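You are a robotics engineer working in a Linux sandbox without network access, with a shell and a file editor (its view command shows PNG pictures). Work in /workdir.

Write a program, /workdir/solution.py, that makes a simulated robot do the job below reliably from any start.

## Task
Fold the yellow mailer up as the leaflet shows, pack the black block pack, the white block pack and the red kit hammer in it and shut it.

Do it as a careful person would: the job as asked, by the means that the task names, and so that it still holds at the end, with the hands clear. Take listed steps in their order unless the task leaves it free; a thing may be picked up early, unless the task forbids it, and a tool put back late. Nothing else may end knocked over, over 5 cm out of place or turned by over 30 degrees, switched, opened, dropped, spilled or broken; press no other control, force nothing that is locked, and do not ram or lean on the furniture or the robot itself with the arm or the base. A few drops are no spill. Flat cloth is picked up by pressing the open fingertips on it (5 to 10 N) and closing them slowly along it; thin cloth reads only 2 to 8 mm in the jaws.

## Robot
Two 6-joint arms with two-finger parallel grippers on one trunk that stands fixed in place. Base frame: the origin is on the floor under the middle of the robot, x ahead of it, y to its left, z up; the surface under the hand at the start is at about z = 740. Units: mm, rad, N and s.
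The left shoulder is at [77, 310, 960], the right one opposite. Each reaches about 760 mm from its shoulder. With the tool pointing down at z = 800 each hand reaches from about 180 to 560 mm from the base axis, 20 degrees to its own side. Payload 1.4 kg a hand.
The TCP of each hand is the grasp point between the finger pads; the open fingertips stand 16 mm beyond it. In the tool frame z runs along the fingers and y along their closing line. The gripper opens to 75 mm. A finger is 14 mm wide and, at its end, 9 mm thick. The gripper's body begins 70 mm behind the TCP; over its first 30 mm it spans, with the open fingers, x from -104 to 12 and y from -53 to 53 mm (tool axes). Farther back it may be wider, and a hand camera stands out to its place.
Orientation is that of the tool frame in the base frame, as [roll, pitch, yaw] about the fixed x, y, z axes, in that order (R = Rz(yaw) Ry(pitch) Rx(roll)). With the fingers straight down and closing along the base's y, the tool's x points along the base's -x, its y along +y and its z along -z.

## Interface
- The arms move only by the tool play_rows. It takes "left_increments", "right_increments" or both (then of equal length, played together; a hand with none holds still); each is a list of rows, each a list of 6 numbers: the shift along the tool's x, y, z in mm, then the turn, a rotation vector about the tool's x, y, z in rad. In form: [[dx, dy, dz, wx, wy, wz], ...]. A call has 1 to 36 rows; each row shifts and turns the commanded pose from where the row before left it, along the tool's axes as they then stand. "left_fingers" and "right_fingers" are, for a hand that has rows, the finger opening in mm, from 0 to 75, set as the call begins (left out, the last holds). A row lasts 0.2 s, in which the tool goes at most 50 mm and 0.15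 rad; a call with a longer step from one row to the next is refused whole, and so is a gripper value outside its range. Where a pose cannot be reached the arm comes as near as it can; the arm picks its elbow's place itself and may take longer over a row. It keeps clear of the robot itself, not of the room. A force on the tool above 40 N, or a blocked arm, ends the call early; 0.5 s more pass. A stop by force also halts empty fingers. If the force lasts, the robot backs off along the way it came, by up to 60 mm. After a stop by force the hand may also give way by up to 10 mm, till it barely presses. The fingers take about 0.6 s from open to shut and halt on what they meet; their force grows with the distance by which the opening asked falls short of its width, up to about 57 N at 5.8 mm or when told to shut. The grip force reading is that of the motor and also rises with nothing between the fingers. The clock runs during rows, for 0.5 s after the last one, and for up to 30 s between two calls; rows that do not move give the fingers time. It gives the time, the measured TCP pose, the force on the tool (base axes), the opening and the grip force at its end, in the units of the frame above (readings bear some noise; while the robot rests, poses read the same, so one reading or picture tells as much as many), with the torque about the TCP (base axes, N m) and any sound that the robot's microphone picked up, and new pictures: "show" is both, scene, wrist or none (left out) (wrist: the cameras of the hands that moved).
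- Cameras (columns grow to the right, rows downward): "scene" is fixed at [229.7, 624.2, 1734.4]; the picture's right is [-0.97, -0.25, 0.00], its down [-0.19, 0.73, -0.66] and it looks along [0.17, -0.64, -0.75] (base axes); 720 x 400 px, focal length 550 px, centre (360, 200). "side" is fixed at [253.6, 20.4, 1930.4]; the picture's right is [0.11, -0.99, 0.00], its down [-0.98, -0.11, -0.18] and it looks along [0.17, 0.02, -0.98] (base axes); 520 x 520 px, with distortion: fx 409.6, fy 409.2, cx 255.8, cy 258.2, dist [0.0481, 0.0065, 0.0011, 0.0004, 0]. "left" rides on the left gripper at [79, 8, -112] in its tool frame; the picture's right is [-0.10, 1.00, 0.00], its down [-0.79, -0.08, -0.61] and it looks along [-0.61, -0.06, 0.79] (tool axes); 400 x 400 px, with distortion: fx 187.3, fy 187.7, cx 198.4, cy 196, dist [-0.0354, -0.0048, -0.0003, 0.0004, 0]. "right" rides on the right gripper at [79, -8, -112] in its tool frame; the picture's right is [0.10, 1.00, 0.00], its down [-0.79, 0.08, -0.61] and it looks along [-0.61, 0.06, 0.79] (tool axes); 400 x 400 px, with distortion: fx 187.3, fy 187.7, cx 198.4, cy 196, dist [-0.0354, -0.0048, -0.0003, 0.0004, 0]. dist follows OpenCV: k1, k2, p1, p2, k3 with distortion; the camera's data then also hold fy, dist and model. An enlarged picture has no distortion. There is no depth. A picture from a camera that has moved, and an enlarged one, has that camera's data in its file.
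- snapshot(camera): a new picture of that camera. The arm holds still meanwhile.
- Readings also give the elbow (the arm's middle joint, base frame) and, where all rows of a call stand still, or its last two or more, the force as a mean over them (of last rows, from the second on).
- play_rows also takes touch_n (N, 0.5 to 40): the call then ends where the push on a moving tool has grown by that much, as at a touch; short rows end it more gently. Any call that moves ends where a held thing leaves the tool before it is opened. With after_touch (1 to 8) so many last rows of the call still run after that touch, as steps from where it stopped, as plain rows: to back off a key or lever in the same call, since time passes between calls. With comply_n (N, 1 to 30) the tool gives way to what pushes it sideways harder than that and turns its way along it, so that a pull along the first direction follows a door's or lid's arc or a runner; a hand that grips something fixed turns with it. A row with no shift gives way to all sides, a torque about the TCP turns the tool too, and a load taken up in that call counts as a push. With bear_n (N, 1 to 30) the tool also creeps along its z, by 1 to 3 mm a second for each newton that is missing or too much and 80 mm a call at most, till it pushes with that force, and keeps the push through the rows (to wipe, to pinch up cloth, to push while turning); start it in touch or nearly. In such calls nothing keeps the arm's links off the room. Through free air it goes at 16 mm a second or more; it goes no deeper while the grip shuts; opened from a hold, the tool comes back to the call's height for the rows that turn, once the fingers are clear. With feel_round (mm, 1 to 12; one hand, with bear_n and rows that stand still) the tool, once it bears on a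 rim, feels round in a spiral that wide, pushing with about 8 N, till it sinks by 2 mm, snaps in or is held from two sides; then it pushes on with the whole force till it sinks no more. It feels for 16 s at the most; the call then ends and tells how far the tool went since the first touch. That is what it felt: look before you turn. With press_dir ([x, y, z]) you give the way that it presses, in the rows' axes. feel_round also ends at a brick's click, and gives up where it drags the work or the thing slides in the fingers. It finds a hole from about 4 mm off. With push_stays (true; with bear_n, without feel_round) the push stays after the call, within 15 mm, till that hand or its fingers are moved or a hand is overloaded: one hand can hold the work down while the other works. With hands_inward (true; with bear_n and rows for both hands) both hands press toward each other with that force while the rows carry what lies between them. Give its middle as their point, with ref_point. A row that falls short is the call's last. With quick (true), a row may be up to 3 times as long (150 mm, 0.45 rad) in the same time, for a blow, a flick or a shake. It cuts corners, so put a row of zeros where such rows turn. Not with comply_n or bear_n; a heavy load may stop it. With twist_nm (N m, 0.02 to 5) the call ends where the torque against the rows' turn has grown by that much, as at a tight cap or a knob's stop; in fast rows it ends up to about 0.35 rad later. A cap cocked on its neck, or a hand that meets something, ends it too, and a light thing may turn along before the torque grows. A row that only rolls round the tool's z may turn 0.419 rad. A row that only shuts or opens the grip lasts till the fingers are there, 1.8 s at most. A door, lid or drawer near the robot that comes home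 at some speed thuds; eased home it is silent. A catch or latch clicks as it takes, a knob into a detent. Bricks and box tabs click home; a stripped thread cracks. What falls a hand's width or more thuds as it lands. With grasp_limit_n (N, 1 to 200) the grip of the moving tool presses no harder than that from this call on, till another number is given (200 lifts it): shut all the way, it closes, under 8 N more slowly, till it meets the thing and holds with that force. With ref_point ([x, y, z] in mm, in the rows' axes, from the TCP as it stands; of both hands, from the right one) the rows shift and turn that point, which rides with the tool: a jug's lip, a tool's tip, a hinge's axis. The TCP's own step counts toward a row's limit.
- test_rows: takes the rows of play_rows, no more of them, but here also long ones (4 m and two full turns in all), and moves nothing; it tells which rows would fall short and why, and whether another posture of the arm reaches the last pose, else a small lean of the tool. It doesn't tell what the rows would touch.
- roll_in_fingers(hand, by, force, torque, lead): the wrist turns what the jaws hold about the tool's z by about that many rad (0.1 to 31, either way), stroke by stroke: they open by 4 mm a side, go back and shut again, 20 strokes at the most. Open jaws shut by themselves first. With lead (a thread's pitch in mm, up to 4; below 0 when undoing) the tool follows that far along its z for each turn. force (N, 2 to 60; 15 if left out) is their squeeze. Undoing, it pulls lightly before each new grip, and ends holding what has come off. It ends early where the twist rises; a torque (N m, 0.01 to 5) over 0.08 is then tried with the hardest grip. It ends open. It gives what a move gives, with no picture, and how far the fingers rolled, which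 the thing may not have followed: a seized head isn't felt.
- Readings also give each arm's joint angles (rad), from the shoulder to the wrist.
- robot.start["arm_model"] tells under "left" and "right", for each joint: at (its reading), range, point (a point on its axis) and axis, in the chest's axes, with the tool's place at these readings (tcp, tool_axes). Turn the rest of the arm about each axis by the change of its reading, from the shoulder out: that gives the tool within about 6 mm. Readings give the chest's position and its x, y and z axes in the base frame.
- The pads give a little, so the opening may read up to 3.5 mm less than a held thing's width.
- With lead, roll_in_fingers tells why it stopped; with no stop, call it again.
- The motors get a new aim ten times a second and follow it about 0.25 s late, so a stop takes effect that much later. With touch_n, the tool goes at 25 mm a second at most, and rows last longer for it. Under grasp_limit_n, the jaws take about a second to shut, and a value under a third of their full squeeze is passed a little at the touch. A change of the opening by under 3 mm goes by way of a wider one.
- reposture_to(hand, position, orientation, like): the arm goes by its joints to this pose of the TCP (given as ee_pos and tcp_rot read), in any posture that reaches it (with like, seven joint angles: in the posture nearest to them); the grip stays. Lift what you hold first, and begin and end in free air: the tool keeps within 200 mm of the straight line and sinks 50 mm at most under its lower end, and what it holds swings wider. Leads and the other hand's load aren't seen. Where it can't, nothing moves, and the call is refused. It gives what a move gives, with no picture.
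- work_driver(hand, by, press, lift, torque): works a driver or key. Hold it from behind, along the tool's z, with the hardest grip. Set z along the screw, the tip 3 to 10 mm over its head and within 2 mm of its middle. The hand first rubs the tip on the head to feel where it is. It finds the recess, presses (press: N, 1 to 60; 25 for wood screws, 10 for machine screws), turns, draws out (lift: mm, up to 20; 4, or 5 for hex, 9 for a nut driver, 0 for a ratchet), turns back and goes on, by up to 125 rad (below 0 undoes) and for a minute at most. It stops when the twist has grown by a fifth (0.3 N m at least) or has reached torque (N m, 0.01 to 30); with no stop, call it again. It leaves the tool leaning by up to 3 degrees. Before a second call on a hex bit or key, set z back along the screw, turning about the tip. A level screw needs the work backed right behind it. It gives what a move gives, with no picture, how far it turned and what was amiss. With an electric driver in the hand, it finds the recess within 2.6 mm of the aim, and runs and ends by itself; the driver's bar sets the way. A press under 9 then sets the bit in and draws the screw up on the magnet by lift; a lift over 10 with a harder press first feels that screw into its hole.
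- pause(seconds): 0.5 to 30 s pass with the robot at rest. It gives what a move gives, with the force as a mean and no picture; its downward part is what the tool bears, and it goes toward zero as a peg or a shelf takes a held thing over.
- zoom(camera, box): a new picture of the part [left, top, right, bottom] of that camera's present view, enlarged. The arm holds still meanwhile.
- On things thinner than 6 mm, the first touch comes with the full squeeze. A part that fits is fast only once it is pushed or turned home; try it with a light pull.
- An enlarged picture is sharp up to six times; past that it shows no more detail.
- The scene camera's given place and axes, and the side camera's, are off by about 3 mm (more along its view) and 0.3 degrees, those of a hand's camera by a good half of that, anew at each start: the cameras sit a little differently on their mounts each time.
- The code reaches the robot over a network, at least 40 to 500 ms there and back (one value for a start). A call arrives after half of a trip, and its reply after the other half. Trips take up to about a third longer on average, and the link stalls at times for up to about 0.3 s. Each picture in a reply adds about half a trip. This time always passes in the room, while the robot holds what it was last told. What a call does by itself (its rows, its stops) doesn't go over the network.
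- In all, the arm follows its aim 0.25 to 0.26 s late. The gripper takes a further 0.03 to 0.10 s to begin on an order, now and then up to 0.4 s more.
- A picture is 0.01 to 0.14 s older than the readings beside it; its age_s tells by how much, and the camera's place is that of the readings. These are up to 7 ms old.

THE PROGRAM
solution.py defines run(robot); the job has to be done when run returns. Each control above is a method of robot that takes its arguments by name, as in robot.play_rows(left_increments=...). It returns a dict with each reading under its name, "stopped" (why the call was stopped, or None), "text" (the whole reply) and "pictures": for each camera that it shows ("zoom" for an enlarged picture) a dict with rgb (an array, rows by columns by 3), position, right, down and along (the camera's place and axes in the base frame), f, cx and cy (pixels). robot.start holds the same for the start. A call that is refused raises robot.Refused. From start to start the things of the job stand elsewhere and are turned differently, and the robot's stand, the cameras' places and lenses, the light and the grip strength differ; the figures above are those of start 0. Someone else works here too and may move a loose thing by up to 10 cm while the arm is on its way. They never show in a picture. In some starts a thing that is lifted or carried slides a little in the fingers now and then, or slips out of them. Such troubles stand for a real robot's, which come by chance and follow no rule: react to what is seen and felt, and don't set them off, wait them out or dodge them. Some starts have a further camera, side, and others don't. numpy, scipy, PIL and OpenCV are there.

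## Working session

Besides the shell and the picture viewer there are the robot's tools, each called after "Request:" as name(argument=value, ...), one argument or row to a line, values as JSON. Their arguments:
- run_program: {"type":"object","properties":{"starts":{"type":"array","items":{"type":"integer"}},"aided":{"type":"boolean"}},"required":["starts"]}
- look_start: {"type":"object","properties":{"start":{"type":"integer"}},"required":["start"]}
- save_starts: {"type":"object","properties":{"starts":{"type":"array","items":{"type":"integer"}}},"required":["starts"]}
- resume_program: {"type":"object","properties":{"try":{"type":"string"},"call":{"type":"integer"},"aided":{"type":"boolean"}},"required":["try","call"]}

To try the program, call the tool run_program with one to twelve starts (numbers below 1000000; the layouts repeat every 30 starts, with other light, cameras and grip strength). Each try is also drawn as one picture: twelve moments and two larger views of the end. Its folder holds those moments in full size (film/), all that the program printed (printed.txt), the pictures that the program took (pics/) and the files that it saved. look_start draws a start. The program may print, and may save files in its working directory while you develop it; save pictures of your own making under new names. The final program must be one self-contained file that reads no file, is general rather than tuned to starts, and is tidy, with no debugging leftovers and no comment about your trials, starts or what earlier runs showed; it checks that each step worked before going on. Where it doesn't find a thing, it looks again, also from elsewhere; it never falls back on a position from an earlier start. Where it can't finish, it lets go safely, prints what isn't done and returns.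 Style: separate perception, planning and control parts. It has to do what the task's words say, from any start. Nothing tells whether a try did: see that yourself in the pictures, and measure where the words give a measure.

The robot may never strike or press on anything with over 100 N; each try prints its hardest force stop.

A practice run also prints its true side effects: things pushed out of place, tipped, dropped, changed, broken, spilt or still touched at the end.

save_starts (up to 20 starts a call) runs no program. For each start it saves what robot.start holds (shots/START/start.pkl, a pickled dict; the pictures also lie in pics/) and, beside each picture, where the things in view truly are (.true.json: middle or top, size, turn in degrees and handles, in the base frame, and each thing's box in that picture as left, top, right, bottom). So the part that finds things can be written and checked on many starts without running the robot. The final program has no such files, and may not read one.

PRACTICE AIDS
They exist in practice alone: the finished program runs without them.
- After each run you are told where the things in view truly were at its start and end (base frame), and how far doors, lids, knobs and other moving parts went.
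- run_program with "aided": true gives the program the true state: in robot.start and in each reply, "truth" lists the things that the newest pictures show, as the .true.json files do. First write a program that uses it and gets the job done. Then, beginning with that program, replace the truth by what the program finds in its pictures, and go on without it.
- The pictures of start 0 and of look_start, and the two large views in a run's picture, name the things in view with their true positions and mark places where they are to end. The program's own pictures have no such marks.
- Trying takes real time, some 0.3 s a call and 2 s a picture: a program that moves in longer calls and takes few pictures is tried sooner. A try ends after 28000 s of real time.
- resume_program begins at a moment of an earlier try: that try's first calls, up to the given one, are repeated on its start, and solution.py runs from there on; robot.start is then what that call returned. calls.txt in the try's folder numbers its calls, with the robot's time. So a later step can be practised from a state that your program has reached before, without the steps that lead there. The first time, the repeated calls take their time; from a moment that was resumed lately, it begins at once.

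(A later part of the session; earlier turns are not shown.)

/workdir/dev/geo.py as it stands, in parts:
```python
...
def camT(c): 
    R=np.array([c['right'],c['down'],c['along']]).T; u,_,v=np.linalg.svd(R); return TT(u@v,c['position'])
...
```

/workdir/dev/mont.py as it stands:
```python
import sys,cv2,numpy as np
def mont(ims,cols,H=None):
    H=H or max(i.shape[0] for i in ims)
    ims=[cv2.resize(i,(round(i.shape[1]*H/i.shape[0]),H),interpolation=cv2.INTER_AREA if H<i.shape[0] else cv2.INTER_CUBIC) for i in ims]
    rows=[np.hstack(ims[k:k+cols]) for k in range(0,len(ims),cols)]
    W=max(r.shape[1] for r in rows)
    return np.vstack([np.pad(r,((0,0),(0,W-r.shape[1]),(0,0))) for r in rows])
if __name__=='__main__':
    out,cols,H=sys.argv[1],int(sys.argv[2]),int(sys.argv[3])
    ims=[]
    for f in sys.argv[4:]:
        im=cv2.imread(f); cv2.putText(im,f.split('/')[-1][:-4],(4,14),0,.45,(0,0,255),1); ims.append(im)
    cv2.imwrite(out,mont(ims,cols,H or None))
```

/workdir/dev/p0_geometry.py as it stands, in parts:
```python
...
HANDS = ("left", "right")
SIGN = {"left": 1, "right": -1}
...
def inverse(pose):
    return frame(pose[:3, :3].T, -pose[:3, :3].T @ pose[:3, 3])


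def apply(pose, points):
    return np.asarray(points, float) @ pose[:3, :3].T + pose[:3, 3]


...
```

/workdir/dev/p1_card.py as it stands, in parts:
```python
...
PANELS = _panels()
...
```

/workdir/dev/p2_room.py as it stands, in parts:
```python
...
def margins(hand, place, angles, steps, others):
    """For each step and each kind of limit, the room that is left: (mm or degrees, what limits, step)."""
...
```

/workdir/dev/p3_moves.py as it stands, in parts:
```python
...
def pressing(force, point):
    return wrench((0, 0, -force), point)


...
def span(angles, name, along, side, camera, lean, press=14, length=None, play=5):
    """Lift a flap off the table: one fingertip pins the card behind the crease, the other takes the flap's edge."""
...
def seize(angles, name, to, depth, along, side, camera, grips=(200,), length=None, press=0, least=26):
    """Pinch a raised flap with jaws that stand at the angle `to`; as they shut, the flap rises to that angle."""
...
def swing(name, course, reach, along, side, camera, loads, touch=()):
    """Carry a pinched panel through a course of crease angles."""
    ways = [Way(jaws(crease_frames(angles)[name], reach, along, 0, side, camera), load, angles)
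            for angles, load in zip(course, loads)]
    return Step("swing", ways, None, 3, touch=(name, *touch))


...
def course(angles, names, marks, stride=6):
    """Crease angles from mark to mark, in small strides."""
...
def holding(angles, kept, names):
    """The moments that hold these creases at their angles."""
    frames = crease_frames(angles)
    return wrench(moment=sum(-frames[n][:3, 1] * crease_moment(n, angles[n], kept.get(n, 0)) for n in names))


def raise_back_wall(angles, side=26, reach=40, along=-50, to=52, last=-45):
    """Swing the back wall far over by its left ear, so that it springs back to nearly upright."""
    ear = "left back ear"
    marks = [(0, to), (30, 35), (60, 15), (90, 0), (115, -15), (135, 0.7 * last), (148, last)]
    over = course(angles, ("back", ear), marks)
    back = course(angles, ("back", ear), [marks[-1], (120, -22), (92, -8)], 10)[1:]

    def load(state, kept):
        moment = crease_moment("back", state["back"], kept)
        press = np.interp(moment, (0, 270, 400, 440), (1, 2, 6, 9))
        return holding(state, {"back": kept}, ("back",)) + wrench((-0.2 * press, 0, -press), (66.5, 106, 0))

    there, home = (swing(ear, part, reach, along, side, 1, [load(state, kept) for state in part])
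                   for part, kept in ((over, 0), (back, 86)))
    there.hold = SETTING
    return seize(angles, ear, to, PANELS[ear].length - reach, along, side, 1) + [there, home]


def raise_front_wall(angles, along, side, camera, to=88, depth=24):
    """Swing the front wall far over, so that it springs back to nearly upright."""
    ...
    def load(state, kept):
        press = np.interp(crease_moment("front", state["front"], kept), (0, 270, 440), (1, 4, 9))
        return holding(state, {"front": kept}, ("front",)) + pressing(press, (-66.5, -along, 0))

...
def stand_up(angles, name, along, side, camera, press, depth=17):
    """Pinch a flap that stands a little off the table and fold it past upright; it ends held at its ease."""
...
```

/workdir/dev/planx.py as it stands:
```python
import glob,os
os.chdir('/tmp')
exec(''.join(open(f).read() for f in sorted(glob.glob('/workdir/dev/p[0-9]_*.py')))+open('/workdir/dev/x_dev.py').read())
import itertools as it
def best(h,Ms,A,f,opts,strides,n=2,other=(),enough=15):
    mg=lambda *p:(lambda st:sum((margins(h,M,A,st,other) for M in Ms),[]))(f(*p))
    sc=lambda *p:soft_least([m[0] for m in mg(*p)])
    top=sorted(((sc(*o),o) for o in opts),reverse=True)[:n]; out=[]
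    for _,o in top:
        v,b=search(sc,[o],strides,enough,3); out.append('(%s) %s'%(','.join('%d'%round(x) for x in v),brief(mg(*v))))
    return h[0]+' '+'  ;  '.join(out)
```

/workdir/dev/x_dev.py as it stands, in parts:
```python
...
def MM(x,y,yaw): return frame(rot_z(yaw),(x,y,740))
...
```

Request:
save_starts(
  starts=[30,31,32,33,34,35,36,37,38,39,40,41,42,43,44,45,46,47,48,49],
)

```text
shots/30: start.pkl, pics/000_scene.true.json, pics/000_right.true.json, pics/000_left.true.json, pics/000_side.true.json
shots/31: start.pkl, pics/000_scene.true.json, pics/000_right.true.json, pics/000_left.true.json, pics/000_side.true.json
shots/32: start.pkl, pics/000_scene.true.json, pics/000_right.true.json, pics/000_left.true.json, pics/000_side.true.json
shots/33: start.pkl, pics/000_scene.true.json, pics/000_right.true.json, pics/000_left.true.json, pics/000_side.true.json
shots/34: start.pkl, pics/000_scene.true.json, pics/000_right.true.json, pics/000_left.true.json, pics/000_side.true.json
shots/35: start.pkl, pics/000_scene.true.json, pics/000_right.true.json, pics/000_left.true.json, pics/000_side.true.json
shots/36: start.pkl, pics/000_scene.true.json, pics/000_right.true.json, pics/000_left.true.json, pics/000_side.true.json
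shots/37: start.pkl, pics/000_scene.true.json, pics/000_right.true.json, pics/000_left.true.json, pics/000_side.true.json
shots/38: start.pkl, pics/000_scene.true.json, pics/000_right.true.json, pics/000_left.true.json, pics/000_side.true.json
shots/39: start.pkl, pics/000_scene.true.json, pics/000_right.true.json, pics/000_left.true.json, pics/000_side.true.json
shots/40: start.pkl, pics/000_scene.true.json, pics/000_right.true.json, pics/000_left.true.json, pics/000_side.true.json
shots/41: start.pkl, pics/000_scene.true.json, pics/000_right.true.json, pics/000_left.true.json, pics/000_side.true.json
shots/42: start.pkl, pics/000_scene.true.json, pics/000_right.true.json, pics/000_left.true.json, pics/000_side.true.json
shots/43: start.pkl, pics/000_scene.true.json, pics/000_right.true.json, pics/000_left.true.json, pics/000_side.true.json
shots/44: start.pkl, pics/000_scene.true.json, pics/000_right.true.json, pics/000_left.true.json, pics/000_side.true.json
shots/45: start.pkl, pics/000_scene.true.json, pics/000_right.true.json, pics/000_left.true.json, pics/000_side.true.json
shots/46: start.pkl, pics/000_scene.true.json, pics/000_right.true.json, pics/000_left.true.json, pics/000_side.true.json
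shots/47: start.pkl, pics/000_scene.true.json, pics/000_right.true.json, pics/000_left.true.json, pics/000_side.true.json
shots/48: start.pkl, pics/000_scene.true.json, pics/000_right.true.json, pics/000_left.true.json, pics/000_side.true.json
shots/49: start.pkl, pics/000_scene.true.json, pics/000_right.true.json, pics/000_left.true.json, pics/000_side.true.json
```

```bash
cd /workdir; python3 dev/mont.py pics/m.png 4 400 runs/050*/pics/192_zoom.png runs/053*/pics/185_zoom.png runs/055*/pics/197_zoom.png runs/058*/pics/198_zoom.png runs/063*/pics/220_zoom.png runs/066*/pics/248_zoom.png runs/079*/pics/411_zoom.png runs/079*/pics/412_zoom.png runs/084*/pics/515_zoom.png runs/084*/pics/524_zoom.png; python3 - <<'E'
import json
for n in (0,30,5,35,12,42):
    t=json.load(open(f'/workdir/shots/{n}/pics/000_side.true.json'))['things']; c=json.load(open(f'/workdir/shots/{n}/pics/000_scene.json')); s=json.load(open(f'/workdir/shots/{n}/pics/000_side.json'))
    print(n,[(x['centre'],x['yaw']) for x in t if x['name']=='yellow mailer'],c['position'],s['position'])
E
```

```text
0 [([382.0, -214.0, 741.0], -98.0)] [229.7, 624.2, 1734.4] [253.6, 20.4, 1930.4]
30 [([382.0, -214.0, 741.0], -98.0)] [162.9, -786.3, 1479.0] [128.8, -162.4, 1782.4]
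5 [([451.0, -257.0, 741.0], -115.0)] [66.5, 515.7, 1670.7] [663.3, -62.6, 1918.8]
35 [([451.0, -257.0, 741.0], -115.0)] [204.4, 564.4, 1740.6] [172.0, -71.3, 1912.8]
12 [([404.0, -240.0, 741.0], -128.0)] [-6.1, -570.4, 1699.8] [225.2, 106.1, 1961.5]
42 [([404.0, -239.0, 741.0], -128.0)] [805.4, 1191.7, 1618.8] [57.1, -420.6, 2217.1]
```

View /workdir/pics/m.png

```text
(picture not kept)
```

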